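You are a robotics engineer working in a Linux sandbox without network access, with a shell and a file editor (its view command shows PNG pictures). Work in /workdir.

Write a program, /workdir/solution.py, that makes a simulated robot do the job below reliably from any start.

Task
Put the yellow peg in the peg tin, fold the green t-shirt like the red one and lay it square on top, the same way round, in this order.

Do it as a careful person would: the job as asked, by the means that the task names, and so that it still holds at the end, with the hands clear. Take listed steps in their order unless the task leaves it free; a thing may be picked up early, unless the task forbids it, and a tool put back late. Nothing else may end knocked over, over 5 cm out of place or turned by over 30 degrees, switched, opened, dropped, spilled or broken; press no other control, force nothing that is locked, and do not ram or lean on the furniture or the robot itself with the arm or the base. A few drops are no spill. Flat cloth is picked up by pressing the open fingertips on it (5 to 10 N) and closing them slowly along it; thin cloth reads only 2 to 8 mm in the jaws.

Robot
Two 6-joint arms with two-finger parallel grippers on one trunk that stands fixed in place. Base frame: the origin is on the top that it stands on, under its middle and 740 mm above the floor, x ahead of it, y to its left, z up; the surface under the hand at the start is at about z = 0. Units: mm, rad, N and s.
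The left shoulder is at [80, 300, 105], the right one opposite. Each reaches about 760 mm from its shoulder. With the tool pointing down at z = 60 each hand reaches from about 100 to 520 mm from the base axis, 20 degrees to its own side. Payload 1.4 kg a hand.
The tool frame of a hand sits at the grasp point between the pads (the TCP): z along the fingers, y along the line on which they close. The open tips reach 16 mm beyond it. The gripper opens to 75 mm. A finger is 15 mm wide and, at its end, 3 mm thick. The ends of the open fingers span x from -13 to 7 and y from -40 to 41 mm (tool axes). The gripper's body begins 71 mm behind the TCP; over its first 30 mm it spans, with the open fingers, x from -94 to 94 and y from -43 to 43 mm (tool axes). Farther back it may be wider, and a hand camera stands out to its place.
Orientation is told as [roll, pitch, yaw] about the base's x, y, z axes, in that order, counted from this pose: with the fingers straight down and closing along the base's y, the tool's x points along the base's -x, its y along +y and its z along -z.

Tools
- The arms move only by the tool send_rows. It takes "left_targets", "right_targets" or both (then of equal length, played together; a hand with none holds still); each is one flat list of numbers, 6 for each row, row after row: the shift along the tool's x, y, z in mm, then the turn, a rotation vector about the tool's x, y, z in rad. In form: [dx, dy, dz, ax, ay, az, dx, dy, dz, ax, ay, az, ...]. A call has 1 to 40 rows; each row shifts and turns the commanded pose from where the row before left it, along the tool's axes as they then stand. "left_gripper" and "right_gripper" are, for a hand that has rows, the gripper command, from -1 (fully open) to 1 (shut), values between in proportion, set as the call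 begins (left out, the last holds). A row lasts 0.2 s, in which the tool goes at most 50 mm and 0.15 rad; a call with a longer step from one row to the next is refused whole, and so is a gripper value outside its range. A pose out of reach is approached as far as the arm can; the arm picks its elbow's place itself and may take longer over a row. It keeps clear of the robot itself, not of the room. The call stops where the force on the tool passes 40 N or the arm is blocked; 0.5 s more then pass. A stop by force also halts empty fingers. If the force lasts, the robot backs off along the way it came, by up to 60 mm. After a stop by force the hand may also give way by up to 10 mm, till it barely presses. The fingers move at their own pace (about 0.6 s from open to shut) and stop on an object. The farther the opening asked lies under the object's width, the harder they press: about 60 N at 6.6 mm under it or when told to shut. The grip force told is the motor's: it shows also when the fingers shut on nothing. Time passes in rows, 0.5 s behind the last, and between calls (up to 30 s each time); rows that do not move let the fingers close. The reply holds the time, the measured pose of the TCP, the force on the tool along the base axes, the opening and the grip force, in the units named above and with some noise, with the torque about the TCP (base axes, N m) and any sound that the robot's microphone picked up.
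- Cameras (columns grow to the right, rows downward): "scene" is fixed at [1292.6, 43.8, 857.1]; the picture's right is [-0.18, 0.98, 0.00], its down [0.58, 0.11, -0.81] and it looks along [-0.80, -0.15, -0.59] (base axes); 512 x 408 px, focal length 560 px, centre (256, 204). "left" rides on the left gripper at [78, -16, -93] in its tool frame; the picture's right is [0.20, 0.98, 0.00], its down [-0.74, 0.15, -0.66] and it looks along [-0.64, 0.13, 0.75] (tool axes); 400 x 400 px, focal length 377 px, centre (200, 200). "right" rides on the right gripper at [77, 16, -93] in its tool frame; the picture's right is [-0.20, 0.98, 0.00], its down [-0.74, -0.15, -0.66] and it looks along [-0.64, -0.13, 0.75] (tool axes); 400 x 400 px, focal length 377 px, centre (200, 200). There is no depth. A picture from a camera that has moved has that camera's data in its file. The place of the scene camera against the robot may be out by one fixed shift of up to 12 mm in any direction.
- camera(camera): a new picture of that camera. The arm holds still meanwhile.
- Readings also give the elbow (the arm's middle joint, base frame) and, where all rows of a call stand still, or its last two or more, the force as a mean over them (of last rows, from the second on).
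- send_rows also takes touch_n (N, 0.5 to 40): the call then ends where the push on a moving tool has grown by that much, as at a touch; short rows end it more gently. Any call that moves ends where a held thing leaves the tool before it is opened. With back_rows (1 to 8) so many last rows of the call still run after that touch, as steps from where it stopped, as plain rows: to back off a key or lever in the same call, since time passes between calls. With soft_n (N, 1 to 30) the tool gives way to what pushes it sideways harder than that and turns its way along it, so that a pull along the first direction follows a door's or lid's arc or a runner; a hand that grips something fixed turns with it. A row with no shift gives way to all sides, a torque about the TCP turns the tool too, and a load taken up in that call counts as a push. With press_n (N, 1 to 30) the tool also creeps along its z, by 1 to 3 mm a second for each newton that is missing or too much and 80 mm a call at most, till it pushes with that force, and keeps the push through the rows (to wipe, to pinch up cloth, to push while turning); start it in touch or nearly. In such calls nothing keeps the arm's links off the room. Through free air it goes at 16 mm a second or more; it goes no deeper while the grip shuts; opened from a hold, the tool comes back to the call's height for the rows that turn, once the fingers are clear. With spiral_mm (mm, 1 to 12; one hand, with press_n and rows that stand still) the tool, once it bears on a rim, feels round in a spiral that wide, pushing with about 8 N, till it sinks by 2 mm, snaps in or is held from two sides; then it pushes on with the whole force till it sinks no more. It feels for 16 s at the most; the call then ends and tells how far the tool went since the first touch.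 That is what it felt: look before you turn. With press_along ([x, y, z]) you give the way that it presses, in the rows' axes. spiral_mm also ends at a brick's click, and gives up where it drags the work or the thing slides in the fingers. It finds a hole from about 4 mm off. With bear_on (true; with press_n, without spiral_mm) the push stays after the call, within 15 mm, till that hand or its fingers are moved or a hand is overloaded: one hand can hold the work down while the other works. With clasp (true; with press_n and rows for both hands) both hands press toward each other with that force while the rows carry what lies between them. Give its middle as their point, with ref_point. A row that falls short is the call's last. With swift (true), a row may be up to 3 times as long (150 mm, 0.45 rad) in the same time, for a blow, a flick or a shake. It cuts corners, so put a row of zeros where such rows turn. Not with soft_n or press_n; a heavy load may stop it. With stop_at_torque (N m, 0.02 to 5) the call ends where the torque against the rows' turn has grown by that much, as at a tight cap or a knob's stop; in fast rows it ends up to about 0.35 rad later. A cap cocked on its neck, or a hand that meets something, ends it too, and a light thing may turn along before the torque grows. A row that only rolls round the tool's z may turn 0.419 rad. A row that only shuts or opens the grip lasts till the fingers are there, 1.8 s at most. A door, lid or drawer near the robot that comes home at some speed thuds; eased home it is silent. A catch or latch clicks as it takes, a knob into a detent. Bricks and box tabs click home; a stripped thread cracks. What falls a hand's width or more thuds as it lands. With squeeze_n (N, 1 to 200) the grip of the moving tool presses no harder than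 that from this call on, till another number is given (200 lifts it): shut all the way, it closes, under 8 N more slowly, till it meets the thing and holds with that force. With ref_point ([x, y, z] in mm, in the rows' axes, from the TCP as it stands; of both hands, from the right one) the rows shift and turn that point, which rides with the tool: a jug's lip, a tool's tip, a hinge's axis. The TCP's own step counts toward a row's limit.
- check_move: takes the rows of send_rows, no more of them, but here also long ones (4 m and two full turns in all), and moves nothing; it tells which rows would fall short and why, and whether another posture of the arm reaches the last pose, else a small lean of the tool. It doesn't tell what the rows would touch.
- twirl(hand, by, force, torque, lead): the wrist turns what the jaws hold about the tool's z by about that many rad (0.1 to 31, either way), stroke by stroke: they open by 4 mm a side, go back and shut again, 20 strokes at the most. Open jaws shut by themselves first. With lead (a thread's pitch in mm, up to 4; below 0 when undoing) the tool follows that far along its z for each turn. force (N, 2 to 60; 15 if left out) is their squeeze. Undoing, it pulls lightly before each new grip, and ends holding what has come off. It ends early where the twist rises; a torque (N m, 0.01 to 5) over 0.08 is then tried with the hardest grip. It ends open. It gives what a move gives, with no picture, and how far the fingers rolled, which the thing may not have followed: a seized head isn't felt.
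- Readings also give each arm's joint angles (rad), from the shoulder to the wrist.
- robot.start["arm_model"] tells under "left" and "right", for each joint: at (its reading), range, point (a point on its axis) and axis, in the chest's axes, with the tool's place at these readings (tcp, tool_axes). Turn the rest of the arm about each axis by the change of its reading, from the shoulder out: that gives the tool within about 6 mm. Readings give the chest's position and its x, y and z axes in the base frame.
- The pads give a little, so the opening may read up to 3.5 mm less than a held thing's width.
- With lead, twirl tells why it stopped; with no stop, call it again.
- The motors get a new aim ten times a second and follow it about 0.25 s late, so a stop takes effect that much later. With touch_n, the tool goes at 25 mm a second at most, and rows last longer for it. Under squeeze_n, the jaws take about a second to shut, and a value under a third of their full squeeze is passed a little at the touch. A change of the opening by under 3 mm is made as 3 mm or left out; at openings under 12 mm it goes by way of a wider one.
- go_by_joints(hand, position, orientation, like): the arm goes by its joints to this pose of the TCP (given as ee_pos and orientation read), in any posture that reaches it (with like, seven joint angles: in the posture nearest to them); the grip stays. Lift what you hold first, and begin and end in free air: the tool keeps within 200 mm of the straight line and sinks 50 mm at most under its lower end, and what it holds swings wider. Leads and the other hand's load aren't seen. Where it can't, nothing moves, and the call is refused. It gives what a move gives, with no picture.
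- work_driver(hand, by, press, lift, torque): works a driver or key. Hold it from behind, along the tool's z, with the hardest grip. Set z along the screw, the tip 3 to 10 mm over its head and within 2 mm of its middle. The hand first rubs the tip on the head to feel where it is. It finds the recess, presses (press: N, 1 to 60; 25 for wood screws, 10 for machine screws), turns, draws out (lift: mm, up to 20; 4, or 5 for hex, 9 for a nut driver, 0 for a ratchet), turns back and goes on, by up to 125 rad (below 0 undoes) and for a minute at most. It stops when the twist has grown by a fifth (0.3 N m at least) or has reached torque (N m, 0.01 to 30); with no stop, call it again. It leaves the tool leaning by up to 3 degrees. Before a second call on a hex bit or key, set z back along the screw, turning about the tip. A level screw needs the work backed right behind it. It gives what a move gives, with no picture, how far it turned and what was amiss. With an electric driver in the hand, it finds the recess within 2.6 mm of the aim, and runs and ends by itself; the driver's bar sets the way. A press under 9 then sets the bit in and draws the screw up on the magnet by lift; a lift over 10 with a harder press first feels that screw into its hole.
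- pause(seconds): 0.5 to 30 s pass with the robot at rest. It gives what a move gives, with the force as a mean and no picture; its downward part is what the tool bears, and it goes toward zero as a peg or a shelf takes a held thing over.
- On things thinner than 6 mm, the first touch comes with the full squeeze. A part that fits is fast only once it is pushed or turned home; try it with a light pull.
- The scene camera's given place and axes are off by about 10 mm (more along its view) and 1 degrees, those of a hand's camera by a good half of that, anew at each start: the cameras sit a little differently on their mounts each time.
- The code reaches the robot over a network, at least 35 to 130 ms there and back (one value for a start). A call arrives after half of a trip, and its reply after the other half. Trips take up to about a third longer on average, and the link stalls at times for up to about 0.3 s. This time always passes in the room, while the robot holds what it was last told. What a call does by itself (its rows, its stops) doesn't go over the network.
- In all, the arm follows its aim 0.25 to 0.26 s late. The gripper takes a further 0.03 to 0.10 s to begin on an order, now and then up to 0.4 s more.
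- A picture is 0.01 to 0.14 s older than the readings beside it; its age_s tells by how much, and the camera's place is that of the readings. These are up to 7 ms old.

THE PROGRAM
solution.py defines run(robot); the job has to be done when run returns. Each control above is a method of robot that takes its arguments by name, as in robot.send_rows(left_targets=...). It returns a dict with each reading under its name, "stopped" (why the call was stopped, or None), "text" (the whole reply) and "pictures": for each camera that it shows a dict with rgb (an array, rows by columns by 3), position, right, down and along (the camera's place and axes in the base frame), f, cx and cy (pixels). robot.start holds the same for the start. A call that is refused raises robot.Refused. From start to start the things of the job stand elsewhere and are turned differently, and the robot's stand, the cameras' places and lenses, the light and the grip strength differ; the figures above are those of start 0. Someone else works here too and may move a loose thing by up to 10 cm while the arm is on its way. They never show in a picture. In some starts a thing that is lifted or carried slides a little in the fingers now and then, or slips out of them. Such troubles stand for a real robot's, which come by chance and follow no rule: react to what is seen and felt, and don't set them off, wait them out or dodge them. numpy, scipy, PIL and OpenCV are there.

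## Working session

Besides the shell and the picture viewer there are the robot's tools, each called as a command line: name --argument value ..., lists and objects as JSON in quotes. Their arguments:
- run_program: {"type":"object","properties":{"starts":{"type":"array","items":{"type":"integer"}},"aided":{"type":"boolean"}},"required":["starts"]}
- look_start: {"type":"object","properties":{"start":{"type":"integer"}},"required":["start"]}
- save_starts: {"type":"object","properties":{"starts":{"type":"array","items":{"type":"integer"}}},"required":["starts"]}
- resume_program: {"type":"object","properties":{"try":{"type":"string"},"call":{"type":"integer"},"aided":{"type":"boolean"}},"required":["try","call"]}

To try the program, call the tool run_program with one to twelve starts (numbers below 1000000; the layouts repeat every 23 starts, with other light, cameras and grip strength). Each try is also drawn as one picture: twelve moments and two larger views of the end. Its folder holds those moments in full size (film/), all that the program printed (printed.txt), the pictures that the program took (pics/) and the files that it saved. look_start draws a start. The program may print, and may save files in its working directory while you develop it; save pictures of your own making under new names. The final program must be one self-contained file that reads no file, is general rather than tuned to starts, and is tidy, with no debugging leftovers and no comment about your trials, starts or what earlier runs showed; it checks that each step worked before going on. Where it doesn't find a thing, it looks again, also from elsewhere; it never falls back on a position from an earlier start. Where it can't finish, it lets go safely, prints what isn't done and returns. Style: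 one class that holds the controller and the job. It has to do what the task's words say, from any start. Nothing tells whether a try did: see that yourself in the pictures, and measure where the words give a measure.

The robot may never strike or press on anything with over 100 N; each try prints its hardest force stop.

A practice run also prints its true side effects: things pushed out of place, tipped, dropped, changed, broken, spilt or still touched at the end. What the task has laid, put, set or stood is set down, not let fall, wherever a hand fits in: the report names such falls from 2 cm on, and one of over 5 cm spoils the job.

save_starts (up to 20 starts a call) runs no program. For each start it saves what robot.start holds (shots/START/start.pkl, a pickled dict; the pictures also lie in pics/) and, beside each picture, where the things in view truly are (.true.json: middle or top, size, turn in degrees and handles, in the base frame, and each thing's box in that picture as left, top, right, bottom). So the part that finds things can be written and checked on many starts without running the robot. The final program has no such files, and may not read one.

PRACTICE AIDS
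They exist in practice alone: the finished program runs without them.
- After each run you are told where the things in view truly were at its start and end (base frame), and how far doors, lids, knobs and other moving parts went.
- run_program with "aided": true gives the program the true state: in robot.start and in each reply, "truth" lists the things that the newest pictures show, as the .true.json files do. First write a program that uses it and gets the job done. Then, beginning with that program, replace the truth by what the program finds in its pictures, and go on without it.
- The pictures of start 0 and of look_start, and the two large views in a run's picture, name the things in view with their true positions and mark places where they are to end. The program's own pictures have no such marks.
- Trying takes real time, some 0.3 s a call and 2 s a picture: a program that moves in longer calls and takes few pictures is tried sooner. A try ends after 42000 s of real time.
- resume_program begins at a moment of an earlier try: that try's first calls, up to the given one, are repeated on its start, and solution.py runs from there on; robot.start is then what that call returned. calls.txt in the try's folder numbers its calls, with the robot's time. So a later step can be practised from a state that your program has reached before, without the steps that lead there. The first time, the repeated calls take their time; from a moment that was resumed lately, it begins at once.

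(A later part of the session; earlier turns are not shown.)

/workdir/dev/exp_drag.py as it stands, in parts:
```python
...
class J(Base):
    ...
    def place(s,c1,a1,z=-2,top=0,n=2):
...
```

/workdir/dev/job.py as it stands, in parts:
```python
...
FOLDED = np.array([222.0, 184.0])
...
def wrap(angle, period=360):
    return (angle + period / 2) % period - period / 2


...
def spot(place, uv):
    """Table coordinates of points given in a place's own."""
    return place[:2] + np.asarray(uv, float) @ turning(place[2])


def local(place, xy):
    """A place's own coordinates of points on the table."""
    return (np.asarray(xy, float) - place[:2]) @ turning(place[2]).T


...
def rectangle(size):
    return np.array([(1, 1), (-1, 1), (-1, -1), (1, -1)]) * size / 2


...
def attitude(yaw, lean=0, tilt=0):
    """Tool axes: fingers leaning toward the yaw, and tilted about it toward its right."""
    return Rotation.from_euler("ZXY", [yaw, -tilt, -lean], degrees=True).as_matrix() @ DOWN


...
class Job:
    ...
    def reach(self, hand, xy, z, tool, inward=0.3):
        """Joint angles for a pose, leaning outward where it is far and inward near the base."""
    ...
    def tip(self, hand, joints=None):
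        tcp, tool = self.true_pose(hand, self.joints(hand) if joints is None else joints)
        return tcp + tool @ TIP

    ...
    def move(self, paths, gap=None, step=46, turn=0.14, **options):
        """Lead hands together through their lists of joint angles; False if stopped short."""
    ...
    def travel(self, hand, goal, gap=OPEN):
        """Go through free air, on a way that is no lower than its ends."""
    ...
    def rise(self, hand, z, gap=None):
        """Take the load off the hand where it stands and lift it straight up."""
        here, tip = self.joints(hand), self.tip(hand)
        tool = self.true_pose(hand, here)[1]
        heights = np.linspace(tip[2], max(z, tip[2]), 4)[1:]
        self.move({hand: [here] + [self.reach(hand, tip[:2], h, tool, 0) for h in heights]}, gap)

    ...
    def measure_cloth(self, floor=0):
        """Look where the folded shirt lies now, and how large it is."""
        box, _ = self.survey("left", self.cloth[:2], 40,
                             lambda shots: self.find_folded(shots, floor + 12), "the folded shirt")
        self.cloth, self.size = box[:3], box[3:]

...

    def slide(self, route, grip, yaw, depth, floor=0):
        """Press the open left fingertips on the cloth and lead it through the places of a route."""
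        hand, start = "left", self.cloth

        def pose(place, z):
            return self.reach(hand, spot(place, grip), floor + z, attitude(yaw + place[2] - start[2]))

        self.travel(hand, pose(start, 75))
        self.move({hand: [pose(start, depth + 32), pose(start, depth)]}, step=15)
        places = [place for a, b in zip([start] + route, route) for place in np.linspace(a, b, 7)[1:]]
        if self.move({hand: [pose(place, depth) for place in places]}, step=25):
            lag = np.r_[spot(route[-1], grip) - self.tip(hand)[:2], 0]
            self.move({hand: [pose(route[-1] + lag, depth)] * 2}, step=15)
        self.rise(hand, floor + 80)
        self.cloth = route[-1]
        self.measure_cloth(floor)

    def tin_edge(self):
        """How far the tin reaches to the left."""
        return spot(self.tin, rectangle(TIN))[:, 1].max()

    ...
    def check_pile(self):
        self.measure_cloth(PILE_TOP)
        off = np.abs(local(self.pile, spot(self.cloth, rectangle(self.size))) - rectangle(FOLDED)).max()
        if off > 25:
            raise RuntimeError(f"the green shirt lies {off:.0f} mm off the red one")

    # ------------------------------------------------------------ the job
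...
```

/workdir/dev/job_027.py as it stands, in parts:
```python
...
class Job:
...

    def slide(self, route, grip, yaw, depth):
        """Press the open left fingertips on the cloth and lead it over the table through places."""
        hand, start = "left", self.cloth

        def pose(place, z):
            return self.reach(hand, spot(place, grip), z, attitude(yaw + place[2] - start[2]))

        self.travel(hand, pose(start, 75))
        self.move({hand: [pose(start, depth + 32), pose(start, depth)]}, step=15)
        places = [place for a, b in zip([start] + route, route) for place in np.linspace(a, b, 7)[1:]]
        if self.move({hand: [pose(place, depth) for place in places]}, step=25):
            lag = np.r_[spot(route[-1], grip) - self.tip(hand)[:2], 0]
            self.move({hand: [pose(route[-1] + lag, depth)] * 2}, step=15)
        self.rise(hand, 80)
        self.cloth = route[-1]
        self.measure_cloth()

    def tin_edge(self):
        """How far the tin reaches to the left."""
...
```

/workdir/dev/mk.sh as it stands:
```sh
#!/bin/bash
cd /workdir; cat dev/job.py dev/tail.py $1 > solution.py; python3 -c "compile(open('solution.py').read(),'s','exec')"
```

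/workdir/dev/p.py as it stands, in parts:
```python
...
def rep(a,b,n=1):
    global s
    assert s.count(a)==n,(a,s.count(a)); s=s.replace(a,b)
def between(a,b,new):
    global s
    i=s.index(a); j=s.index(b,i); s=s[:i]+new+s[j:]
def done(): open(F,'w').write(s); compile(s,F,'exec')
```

View /workdir/view/t.png

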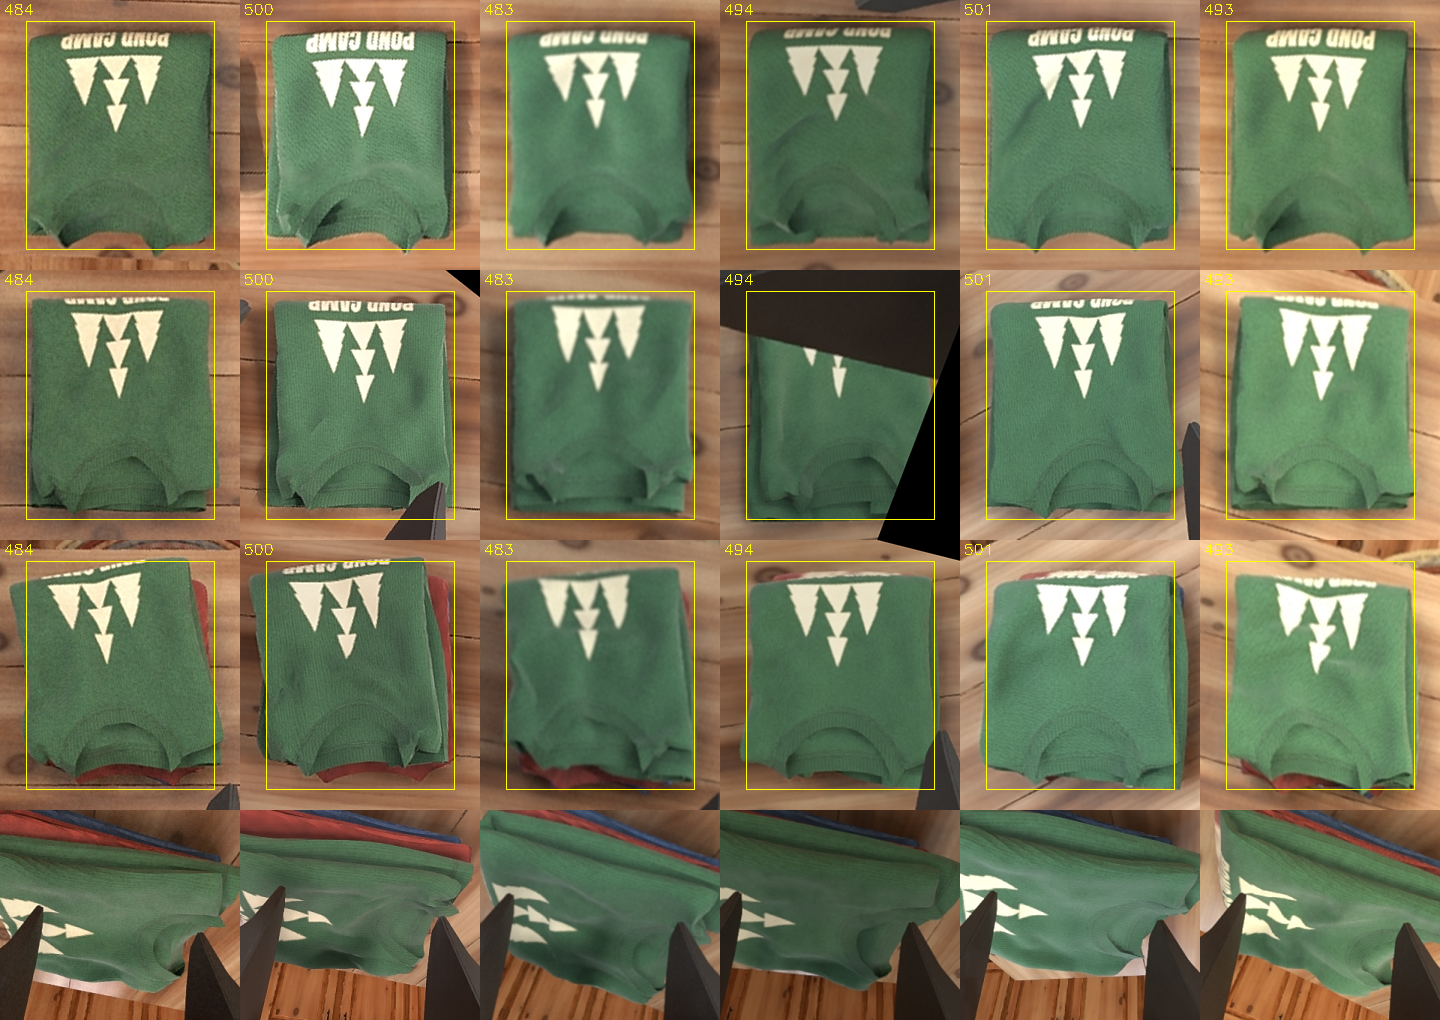

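```bash
cd /workdir/dev; cat > /tmp/e.py <<'EOF'
exec(open('/workdir/dev/p.py').read())
between("    def slide(self, route, grip, yaw, depth, floor=0):", "    def tin_edge(self):", '''    def slide(self, route, grip, yaw, depth):
        """Press the open left fingertips on the cloth and lead it through the places of a route."""
        hand, start = "left", self.cloth

        def pose(place, z):
            return self.reach(hand, spot(place, grip), z, attitude(yaw + place[2] - start[2]))

        self.travel(hand, pose(start, 75))
        self.move({hand: [pose(start, depth + 32), pose(start, depth)]}, step=15)
        places = [place for a, b in zip([start] + route, route) for place in np.linspace(a, b, 7)[1:]]
        if self.move({hand: [pose(place, depth) for place in places]}, step=25):
            lag = np.r_[spot(route[-1], grip) - self.tip(hand)[:2], 0]
            self.move({hand: [pose(route[-1] + lag, depth)] * 2}, step=15)
        self.rise(hand, 80)
        self.cloth = route[-1]
        self.measure_cloth()

''')
rep('''        off = np.abs(local(self.pile, spot(self.cloth, rectangle(self.size))) - rectangle(FOLDED)).max()
        if off > 25:
            raise RuntimeError(f"the green shirt lies {off:.0f} mm off the red one")
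''','''        corners = local(self.pile, spot(self.cloth, rectangle(self.size)))
        off = abs(np.array([corners.max(axis=0), -corners.min(axis=0)]) - FOLDED / 2).max()
        skew = abs(wrap(self.cloth[2] - self.pile[2]))
        if off > 25 or skew > 8:
            raise RuntimeError(f"the green shirt lies {off:.0f} mm and {skew:.0f} degrees off the red one")
''')
done()
EOF
cat p.py; python3 /tmp/e.py; grep -n "def slide" -A3 job.py; grep -n "def tin_edge" job.py; ./mk.sh; cat dry.py | head -30
(python3 dry.py 0 1 2 3 4 5 6 7 8 9 10 11 > /tmp/d1.txt 2>&1 &  python3 dry.py 12 13 14 15 16 17 18 19 20 21 22 > /tmp/d2.txt 2>&1; wait); cat /tmp/d1.txt /tmp/d2.txt | cut -c1-200
```

```text
F='/workdir/dev/job.py'
s=open(F).read()
def rep(a,b,n=1):
    global s
    assert s.count(a)==n,(a,s.count(a)); s=s.replace(a,b)
def between(a,b,new):
    global s
    i=s.index(a); j=s.index(b,i); s=s[:i]+new+s[j:]
def done(): open(F,'w').write(s); compile(s,F,'exec')
749:    def slide(self, route, grip, yaw, depth):
750-        """Press the open left fingertips on the cloth and lead it through the places of a route."""
751-        hand, start = "left", self.cloth
752-
766:    def tin_edge(self):
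"""dry run of job.py: kinematics, self-collision model and a flat-colour renderer"""
import sys,pickle,time,numpy as np,cv2
sys.path.insert(0,'/workdir/dev')
import job as J, coll
from fake import Fake
from kin import Rot
LAY=pickle.load(open('/workdir/dev/layouts.pkl','rb'))
class Dry(J.Job):
    def __init__(s,robot,n):
        super().__init__(robot); L=LAY[n%23]; g=L['green t-shirt']; c=np.array(g['own_corners'])[:2,:2].mean(0); o=np.array(g['neck'][:2])
        P=lambda k,d=0:np.r_[L[k]['centre'][:2],L[k]['yaw']+d]
        s.w=dict(shirt=np.r_[o,J.bearing(c-o)],out=J.SHIRT.copy(),peg=P('yellow peg'),tin=P('peg tin',-90),pile=P('folded red t-shirt',-90),z=3); robot.camera=s.render; s.stage=''; s.looks=0; s.low={}
    def render(s,camera):
        a=s.arms[camera]; p,R=s.forward(a,s.joints(camera)); c=p+R@a.lens; A=R@a.lens_axes; im=np.zeros((400,400,3),'u1'); im[:]=(170,130,100); w=s.w; s.looks+=1
        def draw(poly,z,col):
            Q=np.vstack([np.linspace(a,b,20) for a,b in zip(poly,np.roll(poly,-1,0))]); Q=(np.c_[Q,np.full(len(Q),z)]-c)@A; Q=Q[Q[:,2]>20]
            if len(Q)>2: cv2.fillPoly(im,[((Q[:,:2]/Q[:,2:]*377+199.5)*16).astype('i4')],col,shift=4)
        draw(J.spot(w['pile'],J.rectangle(np.array([222,178]))),32,(160,70,70)); draw(J.spot(w['pile'],J.rectangle(np.array([70,90]))+[60,0]),32,(220,215,200))
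        if s.size is not None and s.size[0]>300: o=J.SHIRT-J.SHIRT_MIDDLE; o[:,1]=np.clip(o[:,1],-89,89); draw(J.spot(s.cloth,o),3,(60,110,70))
        elif s.size is not None: draw(J.spot(s.cloth,J.rectangle(s.size)),55 if s.stage[:2]=='ch' else 12,(60,110,70))
        else: draw(J.spot(w['shirt'],w['out']),3,(60,110,70))
        draw(J.spot(w['tin'],J.rectangle(J.TIN)),35,(120,120,120)); draw(J.spot(w['tin'],J.rectangle(np.array([90,34]))+[0,-28]),18,(170,130,100)); draw(J.spot(w['peg'],J.rectangle(J.PEG)),10,(200,170,40))
        return dict(pictures={camera:dict(rgb=im,position=c,right=A[:,0],down=A[:,1],along=A[:,2],f=377.,cx=200,cy=200)})
    def gap(s,h): g=super().gap(h); return 15 if g<5 and 'peg' in s.stage else g
    def set_peg_down(s,slot,*a,**k): super().set_peg_down(slot,*a,**k); s.w['peg']=slot
    def fold_side(s,h,first):
        super().fold_side(h,first); sg=J.SIDE[h]; o=s.w['out']; o[:,1]=sg*np.minimum(sg*o[:,1],89); s.w['shirt'][1]+=20*sg
    def survey(s,h,t,sl,find,name,shots=()):
        def f(x):
            r=find(x); print("     ",name,np.round(r[0]),round(r[1],2)) if V else 0; return r
== 0
The peg is in the tin and the green shirt lies folded on the red one.
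  time 276.0 looks 34
== 1
The peg is in the tin and the green shirt lies folded on the red one.
  time 264.2 looks 35
== 2
The peg is in the tin and the green shirt lies folded on the red one.
  time 288.4 looks 37
== 3
The peg is in the tin and the green shirt lies folded on the red one.
  time 288.2 looks 36
== 4
The peg is in the tin and the green shirt lies folded on the red one.
  time 283.2 looks 35
== 5
The peg is in the tin and the green shirt lies folded on the red one.
  time 287.8 looks 35
== 6
The peg is in the tin and the green shirt lies folded on the red one.
  time 271.2 looks 34
== 7
The peg is in the tin and the green shirt lies folded on the red one.
  time 288.0 looks 35
== 8
The peg is in the tin and the green shirt lies folded on the red one.
  time 303.2 looks 37
== 9
The peg is in the tin and the green shirt lies folded on the red one.
  time 282.4 looks 35
== 10
The peg is in the tin and the green shirt lies folded on the red one.
  time 280.6 looks 34
== 11
The peg is in the tin and the green shirt lies folded on the red one.
  time 291.0 looks 37
== 12
The peg is in the tin and the green shirt lies folded on the red one.
  time 277.8 looks 35
== 13
The peg is in the tin and the green shirt lies folded on the red one.
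  time 292.4 looks 37
== 14
The peg is in the tin and the green shirt lies folded on the red one.
  time 292.4 looks 37
== 15
The peg is in the tin and the green shirt lies folded on the red one.
  time 283.4 looks 35
== 16
The peg is in the tin and the green shirt lies folded on the red one.
  time 280.6 looks 34
== 17
The peg is in the tin and the green shirt lies folded on the red one.
  time 295.0 looks 36
== 18
The peg is in the tin and the green shirt lies folded on the red one.
  time 261.2 looks 32
== 19
The peg is in the tin and the green shirt lies folded on the red one.
  time 288.6 looks 36
== 20
The peg is in the tin and the green shirt lies folded on the red one.
  time 316.4 looks 40
== 21
The peg is in the tin and the green shirt lies folded on the red one.
  time 293.8 looks 37
== 22
The peg is in the tin and the green shirt lies folded on the red one.
  time 289.2 looks 35
```

```bash
cd /workdir; ls runs | tail -3; wc -l solution.py dev/job.py dev/tail.py; tail -4 solution.py; df -h /workdir | tail -1
```

```text
027_start502
027_start504
028_start484
  1078 solution.py
  1000 dev/job.py
    78 dev/tail.py
  2156 total
        return [wrapped(*x) for x in super().steps()]
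RESUME = None
SCENE = ()
def run(robot): Dev(robot).run()
/dev/vda        252G  2.1G   80G   3% /
```

run_program --starts '[507,508,509,510,512,513,515,516,518,521,523,528]'

```text
start 507: the program ran to its end; ended at 293 s after 123 calls; force stops 0; side effects: none; picture: runs/029_start507/film.png
truly, at the start (base frame, mm): yellow peg middle [559.0, -326.0, 8.0], turned -97.0 degrees; camp tin top [369.0, -279.0, 4.0], turned 101.0 degrees; green t-shirt middle [328.0, 71.0, 2.0], its own corners (two of the hem, then the upper outer ends) [[566.0, 228.0, 2.0], [552.0, -105.0, 2.0], [203.0, -176.0, 3.0], [224.0, 328.0, 3.0]], the middle of its top edge [125.0, 80.0, 2.0], 100% lying open; dolly peg middle [381.0, -316.0, 12.0], turned -169.0 degrees; dolly peg middle [365.0, -299.0, 12.0], turned 11.0 degrees; peg tin middle [369.0, -279.0, 18.0], turned 101.0 degrees; folded red t-shirt middle [439.0, 394.0, 31.0], turned 89.0 degrees; lamp battery middle [220.0, -620.0, 141.0], turned 94.0 degrees
truly, at the end (base frame, mm): yellow peg middle [371.0, -259.0, 12.0], turned -168.0 degrees; camp tin top [369.0, -279.0, 4.0], turned 101.0 degrees; green t-shirt middle [447.0, 397.0, 54.0], its own corners (two of the hem, then the upper outer ends) [[322.0, 356.0, 53.0], [333.0, 434.0, 52.0], [439.0, 372.0, 53.0], [445.0, 454.0, 53.0]], the middle of its top edge [364.0, 400.0, 51.0], 26% lying open; lamp battery middle [220.0, -620.0, 141.0], turned 94.0 degrees; dolly peg middle [365.0, -299.0, 12.0], turned 11.0 degrees; dolly peg middle [381.0, -316.0, 12.0], turned -169.0 degrees; folded red t-shirt middle [439.0, 394.0, 31.0], turned 89.0 degrees; peg tin middle [369.0, -279.0, 18.0], turned 101.0 degrees; folded blue t-shirt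 middle [440.0, 404.0, 10.0], turned 86.0 degrees; kitchen scale tare button middle [15.0, -594.0, 139.0], slid to -0.0 (shut 0.0, open 2.0); kitchen scale middle [70.0, -680.0, 129.0], turned 180.0 degrees
truly, parts that move: kitchen scale tare button slides from 0 (shut) to 2 (open) mm: -0 at the start, -0 to -0 on the way, -0 at the end

start 508: the program ran to its end; ended at 333 s after 133 calls; force stops 0; side effects: none; picture: runs/029_start508/film.png
truly, at the start (base frame, mm): yellow peg middle [523.0, -414.0, 8.0], turned -25.0 degrees; camp tin top [428.0, -303.0, 4.0], turned 96.0 degrees; green t-shirt middle [337.0, 27.0, 2.0], its own corners (two of the hem, then the upper outer ends) [[569.0, 192.0, 2.0], [568.0, -141.0, 2.0], [221.0, -225.0, 3.0], [223.0, 280.0, 3.0]], the middle of its top edge [134.0, 28.0, 2.0], 100% lying open; lamp battery middle [270.0, -670.0, 141.0], turned 94.0 degrees; folded red t-shirt middle [320.0, 418.0, 31.0], turned 96.0 degrees; folded blue t-shirt middle [318.0, 422.0, 10.0], turned 94.0 degrees; kitchen scale middle [120.0, -730.0, 129.0], turned 180.0 degrees; lamp battery middle [270.0, -750.0, 141.0], turned 97.0 degrees; battery charger middle [440.0, -730.0, 150.0], turned -90.0 degrees; dolly peg middle [423.0, -322.0, 12.0], turned 6.0 degrees; dolly peg middle [437.0, -340.0, 12.0], turned -174.0 degrees; peg tin middle [428.0, -303.0, 18.0], turned 96.0 degrees
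truly, at the end (base frame, mm): yellow peg middle [430.0, -282.0, 12.0], turned 7.0 degrees; camp tin top [428.0, -303.0, 4.0], turned 96.0 degrees; green t-shirt middle [322.0, 415.0, 56.0], its own corners (two of the hem, then the upper outer ends) [[203.0, 355.0, 46.0], [219.0, 456.0, 43.0], [319.0, 376.0, 58.0], [300.0, 464.0, 53.0]], the middle of its top edge [239.0, 406.0, 55.0], 25% lying open; folded red t-shirt middle [320.0, 418.0, 31.0], turned 96.0 degrees; folded blue t-shirt middle [318.0, 422.0, 10.0], turned 94.0 degrees; dolly peg middle [423.0, -322.0, 12.0], turned 6.0 degrees; dolly peg middle [437.0, -340.0, 12.0], turned -174.0 degrees; peg tin middle [428.0, -303.0, 18.0], turned 96.0 degrees; lamp battery middle [270.0, -750.0, 141.0], turned 97.0 degrees; kitchen scale middle [120.0, -730.0, 129.0], turned 180.0 degrees; battery charger middle [440.0, -730.0, 150.0], turned -90.0 degrees

start 509: the program ran to its end; ended at 308 s after 132 calls; force stops 0; side effects: none; picture: runs/029_start509/film.png
truly, at the start (base frame, mm): yellow peg middle [563.0, -205.0, 8.0], turned -58.0 degrees; camp tin top [492.0, -324.0, 4.0], turned 95.0 degrees; green t-shirt middle [296.0, 48.0, 2.0], its own corners (two of the hem, then the upper outer ends) [[532.0, 208.0, 2.0], [523.0, -125.0, 2.0], [174.0, -201.0, 3.0], [189.0, 303.0, 2.0]], the middle of its top edge [93.0, 54.0, 2.0], 100% lying open; dolly peg middle [487.0, -343.0, 12.0], turned 5.0 degrees; peg tin middle [492.0, -324.0, 18.0], turned 95.0 degrees; dolly peg middle [501.0, -361.0, 12.0], turned -175.0 degrees; folded red t-shirt middle [444.0, 461.0, 31.0], turned 104.0 degrees; folded blue t-shirt middle [442.0, 463.0, 10.0], turned 102.0 degrees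; lamp battery middle [270.0, -620.0, 141.0], turned 94.0 degrees; battery charger middle [440.0, -680.0, 150.0], turned -90.0 degrees; lamp battery middle [270.0, -700.0, 141.0], turned 97.0 degrees
truly, at the end (base frame, mm): yellow peg middle [493.0, -308.0, 12.0], turned 6.0 degrees; camp tin top [492.0, -324.0, 4.0], turned 95.0 degrees; green t-shirt middle [448.0, 465.0, 56.0], its own corners (two of the hem, then the upper outer ends) [[338.0, 373.0, 48.0], [340.0, 469.0, 50.0], [443.0, 428.0, 53.0], [451.0, 488.0, 46.0]], the middle of its top edge [373.0, 454.0, 62.0], 27% lying open; lamp battery middle [270.0, -620.0, 141.0], turned 94.0 degrees; folded red t-shirt middle [444.0, 461.0, 31.0], turned 104.0 degrees; lamp battery middle [270.0, -700.0, 141.0], turned 97.0 degrees; folded blue t-shirt middle [442.0, 463.0, 10.0], turned 102.0 degrees; kitchen scale middle [120.0, -680.0, 129.0], turned 180.0 degrees; dolly peg middle [487.0, -343.0, 12.0], turned 5.0 degrees; battery charger middle [440.0, -680.0, 150.0], turned -90.0 degrees; peg tin middle [492.0, -324.0, 18.0], turned 95.0 degrees; dolly peg middle [501.0, -361.0, 12.0], turned -175.0 degrees

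start 510: the program ran to its end; ended at 304 s after 127 calls; force stops 0; side effects: none; picture: runs/029_start510/film.png
truly, at the start (base frame, mm): yellow peg middle [503.0, -175.0, 8.0], turned -135.0 degrees; camp tin top [326.0, -231.0, 4.0], turned 99.0 degrees; green t-shirt middle [357.0, 184.0, 2.0], its own corners (two of the hem, then the upper outer ends) [[599.0, 336.0, 2.0], [577.0, 3.0, 2.0], [226.0, -60.0, 3.0], [259.0, 444.0, 3.0]], the middle of its top edge [155.0, 197.0, 2.0], 100% lying open; dolly peg middle [337.0, -268.0, 12.0], turned -171.0 degrees; dolly peg middle [322.0, -251.0, 12.0], turned 9.0 degrees; peg tin middle [326.0, -231.0, 18.0], turned 99.0 degrees; battery charger middle [440.0, -580.0, 150.0], turned -90.0 degrees; folded red t-shirt middle [460.0, 587.0, 31.0], turned 124.0 degrees; kitchen scale middle [120.0, -580.0, 129.0], turned 180.0 degrees
truly, at the end (base frame, mm): yellow peg middle [331.0, -209.0, 12.0], turned -168.0 degrees; camp tin top [326.0, -231.0, 4.0], turned 99.0 degrees; green t-shirt middle [466.0, 590.0, 55.0], its own corners (two of the hem, then the upper outer ends) [[395.0, 485.0, 48.0], [357.0, 545.0, 57.0], [489.0, 530.0, 62.0], [472.0, 612.0, 47.0]], the middle of its top edge [397.0, 547.0, 57.0], 26% lying open; lamp battery middle [270.0, -520.0, 141.0], turned 94.0 degrees; lamp battery middle [270.0, -600.0, 141.0], turned 97.0 degrees; kitchen scale middle [120.0, -580.0, 129.0], turned 180.0 degrees; battery charger middle [440.0, -580.0, 150.0], turned -90.0 degrees; dolly peg middle [337.0, -268.0, 12.0], turned -171.0 degrees; dolly peg middle [322.0, -251.0, 12.0], turned 9.0 degrees; peg tin middle [326.0, -231.0, 18.0], turned 99.0 degrees; folded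 red t-shirt middle [460.0, 587.0, 31.0], turned 124.0 degrees; folded blue t-shirt middle [458.0, 598.0, 10.0], turned 122.0 degrees; wax tin middle [270.0, -800.0, 130.0], turned 90.0 degrees

start 512: the program ran to its end; ended at 324 s after 129 calls; force stops 0; side effects: none; picture: runs/029_start512/film.png
truly, at the start (base frame, mm): yellow peg middle [498.0, -290.0, 8.0], turned -80.0 degrees; camp tin top [359.0, -364.0, 4.0], turned 106.0 degrees; green t-shirt middle [461.0, 17.0, 2.0], its own corners (two of the hem, then the upper outer ends) [[690.0, 187.0, 2.0], [695.0, -146.0, 2.0], [350.0, -237.0, 3.0], [342.0, 267.0, 3.0]], the middle of its top edge [258.0, 14.0, 2.0], 100% lying open; peg tin middle [359.0, -364.0, 18.0], turned 106.0 degrees; dolly peg middle [358.0, -384.0, 12.0], turned 16.0 degrees; dolly peg middle [375.0, -399.0, 12.0], turned -164.0 degrees; folded red t-shirt middle [366.0, 442.0, 31.0], turned 70.0 degrees; folded blue t-shirt middle [371.0, 447.0, 10.0], turned 68.0 degrees
truly, at the end (base frame, mm): yellow peg middle [356.0, -345.0, 12.0], turned 15.0 degrees; camp tin top [359.0, -364.0, 4.0], turned 106.0 degrees; green t-shirt middle [378.0, 435.0, 55.0], its own corners (two of the hem, then the upper outer ends) [[246.0, 420.0, 62.0], [316.0, 493.0, 43.0], [342.0, 384.0, 55.0], [366.0, 486.0, 60.0]], the middle of its top edge [294.0, 466.0, 62.0], 26% lying open; folded red t-shirt middle [366.0, 442.0, 31.0], turned 70.0 degrees; dolly peg middle [358.0, -384.0, 12.0], turned 16.0 degrees; peg tin middle [359.0, -364.0, 18.0], turned 106.0 degrees; folded blue t-shirt middle [371.0, 447.0, 10.0], turned 68.0 degrees; dolly peg middle [375.0, -399.0, 12.0], turned -164.0 degrees

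start 513: the program ran to its end; ended at 375 s after 149 calls; force stops 0; side effects: none; picture: runs/029_start513/film.png
truly, at the start (base frame, mm): yellow peg middle [523.0, -215.0, 8.0], turned -65.0 degrees; camp tin top [326.0, -161.0, 4.0], turned 94.0 degrees; green t-shirt middle [348.0, 156.0, 2.0], its own corners (two of the hem, then the upper outer ends) [[585.0, 315.0, 2.0], [574.0, -18.0, 2.0], [225.0, -92.0, 3.0], [241.0, 412.0, 3.0]], the middle of its top edge [145.0, 163.0, 2.0], 100% lying open; dolly peg middle [334.0, -198.0, 12.0], turned -176.0 degrees; dolly peg middle [321.0, -180.0, 12.0], turned 4.0 degrees; peg tin middle [326.0, -161.0, 18.0], turned 94.0 degrees; folded red t-shirt middle [422.0, 504.0, 31.0], turned 102.0 degrees; folded blue t-shirt middle [419.0, 506.0, 10.0], turned 100.0 degrees; kitchen scale middle [70.0, -580.0, 129.0], turned 180.0 degrees
truly, at the end (base frame, mm): yellow peg middle [327.0, -146.0, 12.0], turned 6.0 degrees; camp tin top [326.0, -161.0, 4.0], turned 94.0 degrees; green t-shirt middle [427.0, 505.0, 55.0], its own corners (two of the hem, then the upper outer ends) [[321.0, 432.0, 49.0], [316.0, 524.0, 45.0], [436.0, 473.0, 53.0], [387.0, 553.0, 52.0]], the middle of its top edge [340.0, 482.0, 59.0], 25% lying open; lamp battery middle [220.0, -520.0, 141.0], turned 94.0 degrees; battery charger middle [390.0, -580.0, 150.0], turned -90.0 degrees; kitchen scale middle [70.0, -580.0, 129.0], turned 180.0 degrees; folded red t-shirt middle [422.0, 504.0, 31.0], turned 102.0 degrees; folded blue t-shirt middle [419.0, 506.0, 10.0], turned 100.0 degrees; dolly peg middle [334.0, -198.0, 12.0], turned -176.0 degrees; dolly peg middle [321.0, -180.0, 12.0], turned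 4.0 degrees; peg tin middle [326.0, -161.0, 18.0], turned 94.0 degrees

start 515: the program ran to its end; ended at 382 s after 157 calls; force stops 0; side effects: none; picture: runs/029_start515/film.png
truly, at the start (base frame, mm): yellow peg middle [523.0, -134.0, 8.0], turned 166.0 degrees; camp tin top [307.0, -227.0, 4.0], turned 50.0 degrees; green t-shirt middle [329.0, 140.0, 2.0], its own corners (two of the hem, then the upper outer ends) [[568.0, 295.0, 2.0], [552.0, -37.0, 2.0], [202.0, -106.0, 3.0], [227.0, 398.0, 3.0]], the middle of its top edge [126.0, 150.0, 2.0], 100% lying open; dolly peg middle [287.0, -260.0, 12.0], turned 140.0 degrees; peg tin middle [307.0, -227.0, 18.0], turned 50.0 degrees; dolly peg middle [290.0, -237.0, 12.0], turned -40.0 degrees; kitchen scale middle [70.0, -580.0, 129.0], turned 180.0 degrees
truly, at the end (base frame, mm): yellow peg middle [329.0, -211.0, 12.0], turned 138.0 degrees; camp tin top [307.0, -227.0, 4.0], turned 50.0 degrees; green t-shirt middle [236.0, 574.0, 55.0], its own corners (two of the hem, then the upper outer ends) [[140.0, 496.0, 50.0], [117.0, 567.0, 46.0], [246.0, 511.0, 64.0], [193.0, 616.0, 54.0]], the middle of its top edge [150.0, 543.0, 55.0], 25% lying open; lamp battery middle [220.0, -520.0, 141.0], turned 94.0 degrees; battery charger middle [390.0, -580.0, 150.0], turned -90.0 degrees; kitchen scale tare button middle [15.0, -494.0, 139.0], slid to -0.0 (shut 0.0, open 2.0); kitchen scale middle [70.0, -580.0, 129.0], turned 180.0 degrees; folded red t-shirt middle [226.0, 561.0, 31.0], turned 107.0 degrees; dolly peg middle [287.0, -260.0, 12.0], turned 140.0 degrees; dolly peg middle [290.0, -237.0, 12.0], turned -40.0 degrees; folded blue t-shirt middle [224.0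, 564.0, 10.0], turned 104.0 degrees; peg tin middle [307.0, -227.0, 18.0], turned 50.0 degrees
truly, parts that move: kitchen scale tare button slides from 0 (shut) to 2 (open) mm: -0 at the start, -0 to -0 on the way, -0 at the end

start 516: the program ran to its end; ended at 298 s after 123 calls; force stops 0; side effects: none; picture: runs/029_start516/film.png
truly, at the start (base frame, mm): yellow peg middle [453.0, -163.0, 8.0], turned 39.0 degrees; camp tin top [302.0, -185.0, 4.0], turned 91.0 degrees; green t-shirt middle [355.0, 143.0, 2.0], its own corners (two of the hem, then the upper outer ends) [[579.0, 319.0, 2.0], [593.0, -14.0, 2.0], [251.0, -114.0, 3.0], [230.0, 390.0, 3.0]], the middle of its top edge [152.0, 134.0, 2.0], 100% lying open; dolly peg middle [308.0, -222.0, 12.0], turned -179.0 degrees; dolly peg middle [295.0, -204.0, 12.0], turned 1.0 degrees; peg tin middle [302.0, -185.0, 18.0], turned 91.0 degrees; kitchen scale middle [120.0, -580.0, 129.0], turned 180.0 degrees
truly, at the end (base frame, mm): yellow peg middle [307.0, -163.0, 12.0], turned -1.0 degrees; camp tin top [302.0, -185.0, 4.0], turned 91.0 degrees; green t-shirt middle [488.0, 579.0, 54.0], its own corners (two of the hem, then the upper outer ends) [[384.0, 530.0, 55.0], [369.0, 591.0, 49.0], [488.0, 536.0, 54.0], [437.0, 619.0, 51.0]], the middle of its top edge [397.0, 546.0, 57.0], 26% lying open; lamp battery middle [270.0, -520.0, 141.0], turned 94.0 degrees; kitchen scale middle [120.0, -580.0, 129.0], turned 180.0 degrees; battery charger middle [440.0, -580.0, 150.0], turned -90.0 degrees; dolly peg middle [308.0, -222.0, 12.0], turned -179.0 degrees; dolly peg middle [295.0, -204.0, 12.0], turned 1.0 degrees; peg tin middle [302.0, -185.0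, 18.0], turned 91.0 degrees; folded red t-shirt middle [480.0, 574.0, 31.0], turned 104.0 degrees; folded blue t-shirt middle [478.0, 576.0, 10.0], turned 101.0 degrees

start 518: the program ran to its end; ended at 405 s after 162 calls; force stops 0; side effects: none; picture: runs/029_start518/film.png
truly, at the start (base frame, mm): yellow peg middle [511.0, -317.0, 8.0], turned 84.0 degrees; camp tin top [351.0, -311.0, 4.0], turned 124.0 degrees; green t-shirt middle [345.0, 55.0, 2.0], its own corners (two of the hem, then the upper outer ends) [[566.0, 235.0, 2.0], [586.0, -97.0, 2.0], [246.0, -204.0, 3.0], [215.0, 299.0, 3.0]], the middle of its top edge [142.0, 42.0, 2.0], 100% lying open; dolly peg middle [376.0, -340.0, 12.0], turned -146.0 degrees; peg tin middle [351.0, -311.0, 18.0], turned 124.0 degrees; dolly peg middle [356.0, -331.0, 12.0], turned 34.0 degrees; folded red t-shirt middle [362.0, 487.0, 31.0], turned 71.0 degrees; folded blue t-shirt middle [367.0, 493.0, 10.0], turned 69.0 degrees; lamp battery middle [270.0, -620.0, 141.0], turned 94.0 degrees
truly, at the end (base frame, mm): yellow peg middle [341.0, -294.0, 12.0], turned 35.0 degrees; camp tin top [351.0, -311.0, 4.0], turned 124.0 degrees; green t-shirt middle [371.0, 469.0, 55.0], its own corners (two of the hem, then the upper outer ends) [[239.0, 473.0, 51.0], [275.0, 558.0, 53.0], [345.0, 432.0, 58.0], [412.0, 449.0, 57.0]], the middle of its top edge [287.0, 488.0, 48.0], 28% lying open; lamp battery middle [270.0, -620.0, 141.0], turned 94.0 degrees; folded red t-shirt middle [362.0, 487.0, 31.0], turned 71.0 degrees; dolly peg middle [356.0, -331.0, 12.0], turned 34.0 degrees; peg tin middle [351.0, -311.0, 18.0], turned 124.0 degrees; dolly peg middle [376.0,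 -340.0, 12.0], turned -146.0 degrees; folded blue t-shirt middle [367.0, 493.0, 10.0], turned 69.0 degrees; kitchen scale middle [120.0, -680.0, 129.0], turned 180.0 degrees

start 521: the program ran to its end; ended at 342 s after 133 calls; force stops 0; side effects: none; picture: runs/029_start521/film.png
truly, at the start (base frame, mm): yellow peg middle [482.0, -188.0, 8.0], turned 67.0 degrees; camp tin top [347.0, -225.0, 4.0], turned 119.0 degrees; green t-shirt middle [326.0, 146.0, 2.0], its own corners (two of the hem, then the upper outer ends) [[567.0, 299.0, 2.0], [547.0, -34.0, 2.0], [197.0, -99.0, 3.0], [226.0, 405.0, 3.0]], the middle of its top edge [123.0, 158.0, 2.0], 100% lying open; dolly peg middle [370.0, -256.0, 12.0], turned -151.0 degrees; dolly peg middle [350.0, -245.0, 12.0], turned 29.0 degrees; peg tin middle [347.0, -225.0, 18.0], turned 119.0 degrees; lamp battery middle [220.0, -520.0, 141.0], turned 94.0 degrees; kitchen scale middle [70.0, -580.0, 129.0], turned 180.0 degrees
truly, at the end (base frame, mm): yellow peg middle [346.0, -203.0, 12.0], turned 30.0 degrees; camp tin top [347.0, -225.0, 4.0], turned 119.0 degrees; green t-shirt middle [240.0, 586.0, 55.0], its own corners (two of the hem, then the upper outer ends) [[122.0, 520.0, 48.0], [124.0, 607.0, 49.0], [242.0, 547.0, 54.0], [215.0, 632.0, 52.0]], the middle of its top edge [162.0, 569.0, 51.0], 26% lying open; lamp battery middle [220.0, -520.0, 141.0], turned 94.0 degrees; lamp battery middle [220.0, -600.0, 141.0], turned 97.0 degrees; battery charger middle [390.0, -580.0, 150.0], turned -90.0 degrees; kitchen scale tare button middle [15.0, -494.0, 139.0], slid to -0.0 (shut 0.0, open 2.0); kitchen scale middle [70.0, -580.0, 129.0], turned 180.0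 degrees; folded red t-shirt middle [231.0, 583.0, 31.0], turned 101.0 degrees; dolly peg middle [350.0, -245.0, 12.0], turned 29.0 degrees; dolly peg middle [370.0, -256.0, 12.0], turned -151.0 degrees; folded blue t-shirt middle [229.0, 584.0, 10.0], turned 98.0 degrees; peg tin middle [347.0, -225.0, 18.0], turned 119.0 degrees
truly, parts that move: kitchen scale tare button slides from 0 (shut) to 2 (open) mm: -0 at the start, -0 to -0 on the way, -0 at the end

start 523: the program ran to its end; ended at 336 s after 133 calls; force stops 0; side effects: none; picture: runs/029_start523/film.png
truly, at the start (base frame, mm): yellow peg middle [515.0, -236.0, 8.0], turned 60.0 degrees; camp tin top [469.0, -116.0, 4.0], turned 96.0 degrees; green t-shirt middle [355.0, 179.0, 2.0], its own corners (two of the hem, then the upper outer ends) [[591.0, 340.0, 2.0], [582.0, 7.0, 2.0], [233.0, -70.0, 3.0], [247.0, 434.0, 3.0]], the middle of its top edge [152.0, 184.0, 2.0], 100% lying open; dolly peg middle [477.0, -153.0, 12.0], turned -174.0 degrees; dolly peg middle [463.0, -135.0, 12.0], turned 6.0 degrees; peg tin middle [469.0, -116.0, 18.0], turned 96.0 degrees; folded red t-shirt middle [321.0, 568.0, 31.0], turned 96.0 degrees; folded blue t-shirt middle [319.0, 573.0, 10.0], turned 93.0 degrees
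truly, at the end (base frame, mm): yellow peg middle [467.0, -90.0, 12.0], turned 5.0 degrees; camp tin top [469.0, -116.0, 4.0], turned 96.0 degrees; green t-shirt middle [325.0, 561.0, 55.0], its own corners (two of the hem, then the upper outer ends) [[208.0, 495.0, 50.0], [217.0, 596.0, 47.0], [317.0, 560.0, 51.0], [301.0, 600.0, 51.0]], the middle of its top edge [242.0, 550.0, 63.0], 26% lying open; lamp battery middle [270.0, -520.0, 141.0], turned 94.0 degrees; battery charger middle [440.0, -580.0, 150.0], turned -90.0 degrees; folded red t-shirt middle [321.0, 568.0, 31.0], turned 96.0 degrees; folded blue t-shirt middle [319.0, 573.0, 10.0], turned 93.0 degrees

start 528: the program ran to its end; ended at 339 s after 133 calls; force stops 0; side effects: none; picture: runs/029_start528/film.png
truly, at the start (base frame, mm): yellow peg middle [464.0, -291.0, 8.0], turned -58.0 degrees; camp tin top [262.0, -186.0, 4.0], turned 66.0 degrees; green t-shirt middle [338.0, 168.0, 2.0], its own corners (two of the hem, then the upper outer ends) [[582.0, 315.0, 2.0], [555.0, -17.0, 2.0], [203.0, -75.0, 3.0], [244.0, 428.0, 3.0]], the middle of its top edge [136.0, 184.0, 2.0], 100% lying open; dolly peg middle [251.0, -223.0, 12.0], turned 156.0 degrees; peg tin middle [262.0, -186.0, 18.0], turned 66.0 degrees; dolly peg middle [248.0, -201.0, 12.0], turned -24.0 degrees; lamp battery middle [270.0, -520.0, 141.0], turned 94.0 degrees; folded blue t-shirt middle [465.0, 528.0, 10.0], turned 95.0 degrees; battery charger middle [440.0, -580.0, 150.0], turned -90.0 degrees; lamp battery middle [270.0, -600.0, 141.0], turned 97.0 degrees; kitchen scale tare button middle [65.0, -494.0, 139.0], slid to -0.0 (shut 0.0, open 2.0); kitchen scale middle [120.0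, -580.0, 129.0], turned 180.0 degrees
truly, at the end (base frame, mm): yellow peg middle [277.0, -164.0, 12.0], turned -24.0 degrees; camp tin top [262.0, -186.0, 4.0], turned 66.0 degrees; green t-shirt middle [481.0, 532.0, 56.0], its own corners (two of the hem, then the upper outer ends) [[368.0, 479.0, 48.0], [370.0, 566.0, 46.0], [485.0, 485.0, 57.0], [447.0, 570.0, 58.0]], the middle of its top edge [398.0, 527.0, 50.0], 24% lying open; lamp battery middle [270.0, -520.0, 141.0], turned 94.0 degrees; kitchen scale tare button middle [65.0, -494.0, 139.0], slid to -0.0 (shut 0.0, open 2.0); kitchen scale middle [120.0, -580.0, 129.0], turned 180.0 degrees; battery charger middle [440.0, -580.0, 150.0], turned -90.0 degrees; dolly peg middle [251.0, -223.0, 12.0], turned 156.0 degrees; dolly peg middle [248.0, -201.0, 12.0], turned -24.0 degrees; peg tin middle [262.0, -186.0, 18.0], turned 66.0 degrees; folded red t-shirt middle [467.0, 524.0, 31.0], turned 98.0 degrees; folded blue t-shirt middle [465.0, 528.0, 10.0], turned 95.0 degrees; wind-up lantern crank middle [432.0, -800.0, 339.0], turned to 0.0 degrees (shut 0.0, open 360.0)
truly, parts that move: kitchen scale tare button slides from 0 (shut) to 2 (open) mm: -0 at the start, -0 to -0 on the way, -0 at the end; wind-up lantern crank turns from 0 (shut) to 360 (open) degrees: 0 at the start, 0 to 0 on the way, 0 at the end
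```

```bash
cd /workdir/dev; cp job.py job_029.py; python3 land.py ../runs/029_*; python3 stages.py ../runs/029_start{507,508,509,510,512,513}; cp ../view/t.png ../view/a.png; python3 stages.py ../runs/029_start{515,516,518,521,523,528}; cp ../view/t.png ../view/b.png; grep -h '!!' ../runs/029_*/out.txt | cut -c1-200
```

```text
t 507 off [4. 1.] ang  3 w 174>181 l 225>206 | touch [ -4. -12.] z9 shut [ -1. -16.] gap 5.6 5.6 end [ 1. -0. 65.] lean 13 tilt -9 a0 -1 lead 92 trail -90
t 508 off [ 0. -4.] ang  1 w 183>180 l 225>195 | touch [-1. -9.] z8 shut [  0. -14.] gap 4.6 4.6 end [ 2.  1. 62.] lean 5 tilt -9 a0 -1 lead 86 trail -94
t 509 off [-3.  3.] ang  6 w 173>190 l 227>209 | touch [ -4. -12.] z9 shut [ -1. -13.] gap 5.3 5.2 end [ 0.  0. 59.] lean 15 tilt -9 a0 -1 lead 98 trail -92
t 510 off [ 2. -3.] ang  0 w 176>181 l 220>214 | touch [ -3. -12.] z13 shut [  5. -17.] gap 5.4 5.4 end [ 4.  1. 59.] lean 30 tilt -8 a0 -0 lead 88 trail -94
t 512 off [14. -4.] ang  3 w 182>196 l 219>191 | touch [ -3. -10.] z7 shut [ -3. -17.] gap 4.3 4.2 end [-0. -1. 66.] lean 9 tilt -9 a0 1 lead 94 trail -102
t 513 off [ 7. -0.] ang  2 w 179>187 l 225>201 | touch [ -2. -12.] z11 shut [ -0. -18.] gap 5.3 5.3 end [ 3.  1. 66.] lean 15 tilt -9 a0 -1 lead 93 trail -94
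t 515 off [8. 9.] ang  7 w 176>180 l 221>203 | touch [ -3. -12.] z8 shut [ -2. -17.] gap 7.4 6.7 end [ 2.  3. 66.] lean 9 tilt -8 a0 1 lead 99 trail -82
t 516 off [ 3. -0.] ang  3 w 178>184 l 223>215 | touch [ -2. -14.] z14 shut [  6. -15.] gap 5.3 5.3 end [ 4.  1. 62.] lean 30 tilt -8 a0 -1 lead 92 trail -92
t 518 off [-2. -7.] ang -3 w 183>192 l 219>208 | touch [ -5. -11.] z8 shut [ -3. -19.] gap 5.4 5.1 end [-0. -1. 63.] lean 8 tilt -9 a0 2 lead 89 trail -103
t 521 off [-3.  6.] ang -3 w 181>180 l 220>210 | touch [ -5. -11.] z11 shut [ -3. -13.] gap 5.4 5.3 end [-1.  4. 65.] lean 7 tilt -9 a0 0 lead 96 trail -85
t 523 off [ 5. -6.] ang  2 w 181>188 l 222>199 | touch [-4. -9.] z8 shut [ -2. -14.] gap 6.2 6.0 end [-1.  1. 67.] lean 8 tilt -9 a0 2 lead 88 trail -101
t 528 off [5. 7.] ang -0 w 174>179 l 224>215 | touch [ -4. -12.] z9 shut [  0. -19.] gap 5.5 5.5 end [ 4.  0. 59.] lean 20 tilt -9 a0 0 lead 97 trail -82
507 off [4. 1.] 3 size [207. 182.] before [  -6. -227.] -1 [226. 174.] pile [436. 396.   0.] The peg is in the tin and the green shirt lies fol
508 off [ 0. -4.] 1 size [196. 180.] before [  -1. -229.] -1 [226. 183.] pile [316. 424.   8.] The peg is in the tin and the green shirt lies fol
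509 off [-3.  3.] 6 size [210. 190.] before [ -32. -227.] -1 [228. 174.] pile [440. 468.  15.] The peg is in the tin and the green shirt lies fol
510 off [ 2. -3.] 0 size [214. 182.] before [-121. -227.] 0 [221. 176.] pile [458. 590.  35.] The peg is in the tin and the green shirt lies fol
512 off [14. -4.] 3 size [191. 196.] before [  -0. -227.] 1 [219. 182.] pile [366. 446. -19.] The peg is in the tin and the green shirt lies fol
513 off [ 7. -0.] 2 size [202. 187.] before [  -5. -229.] -1 [226. 180.] pile [416. 506.  15.] The peg is in the tin and the green shirt lies fol
515 off [8. 9.] 7 size [204. 180.] before [   1. -225.] 1 [221. 176.] pile [224. 558.  15.] The peg is in the tin and the green shirt lies fol
516 off [ 3. -0.] 3 size [216. 184.] before [ -38. -224.] -1 [223. 179.] pile [482. 580.  15.] The peg is in the tin and the green shirt lies fol
518 off [-2. -7.] -3 size [209. 192.] before [   6. -225.] 2 [220. 184.] pile [362. 494. -15.] The peg is in the tin and the green shirt lies fol
521 off [-3.  6.] -3 size [211. 180.] before [  -5. -224.] 0 [220. 182.] pile [234. 594.  15.] The peg is in the tin and the green shirt lies fol
523 off [ 5. -6.] 2 size [199. 188.] before [   6. -231.] 2 [223. 181.] pile [314. 570.   7.] The peg is in the tin and the green shirt lies fol
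528 off [5. 7.] 0 size [215. 179.] before [  -8. -231.] 0 [225. 174.] pile [462. 528.   8.] The peg is in the tin and the green shirt lies fol
```

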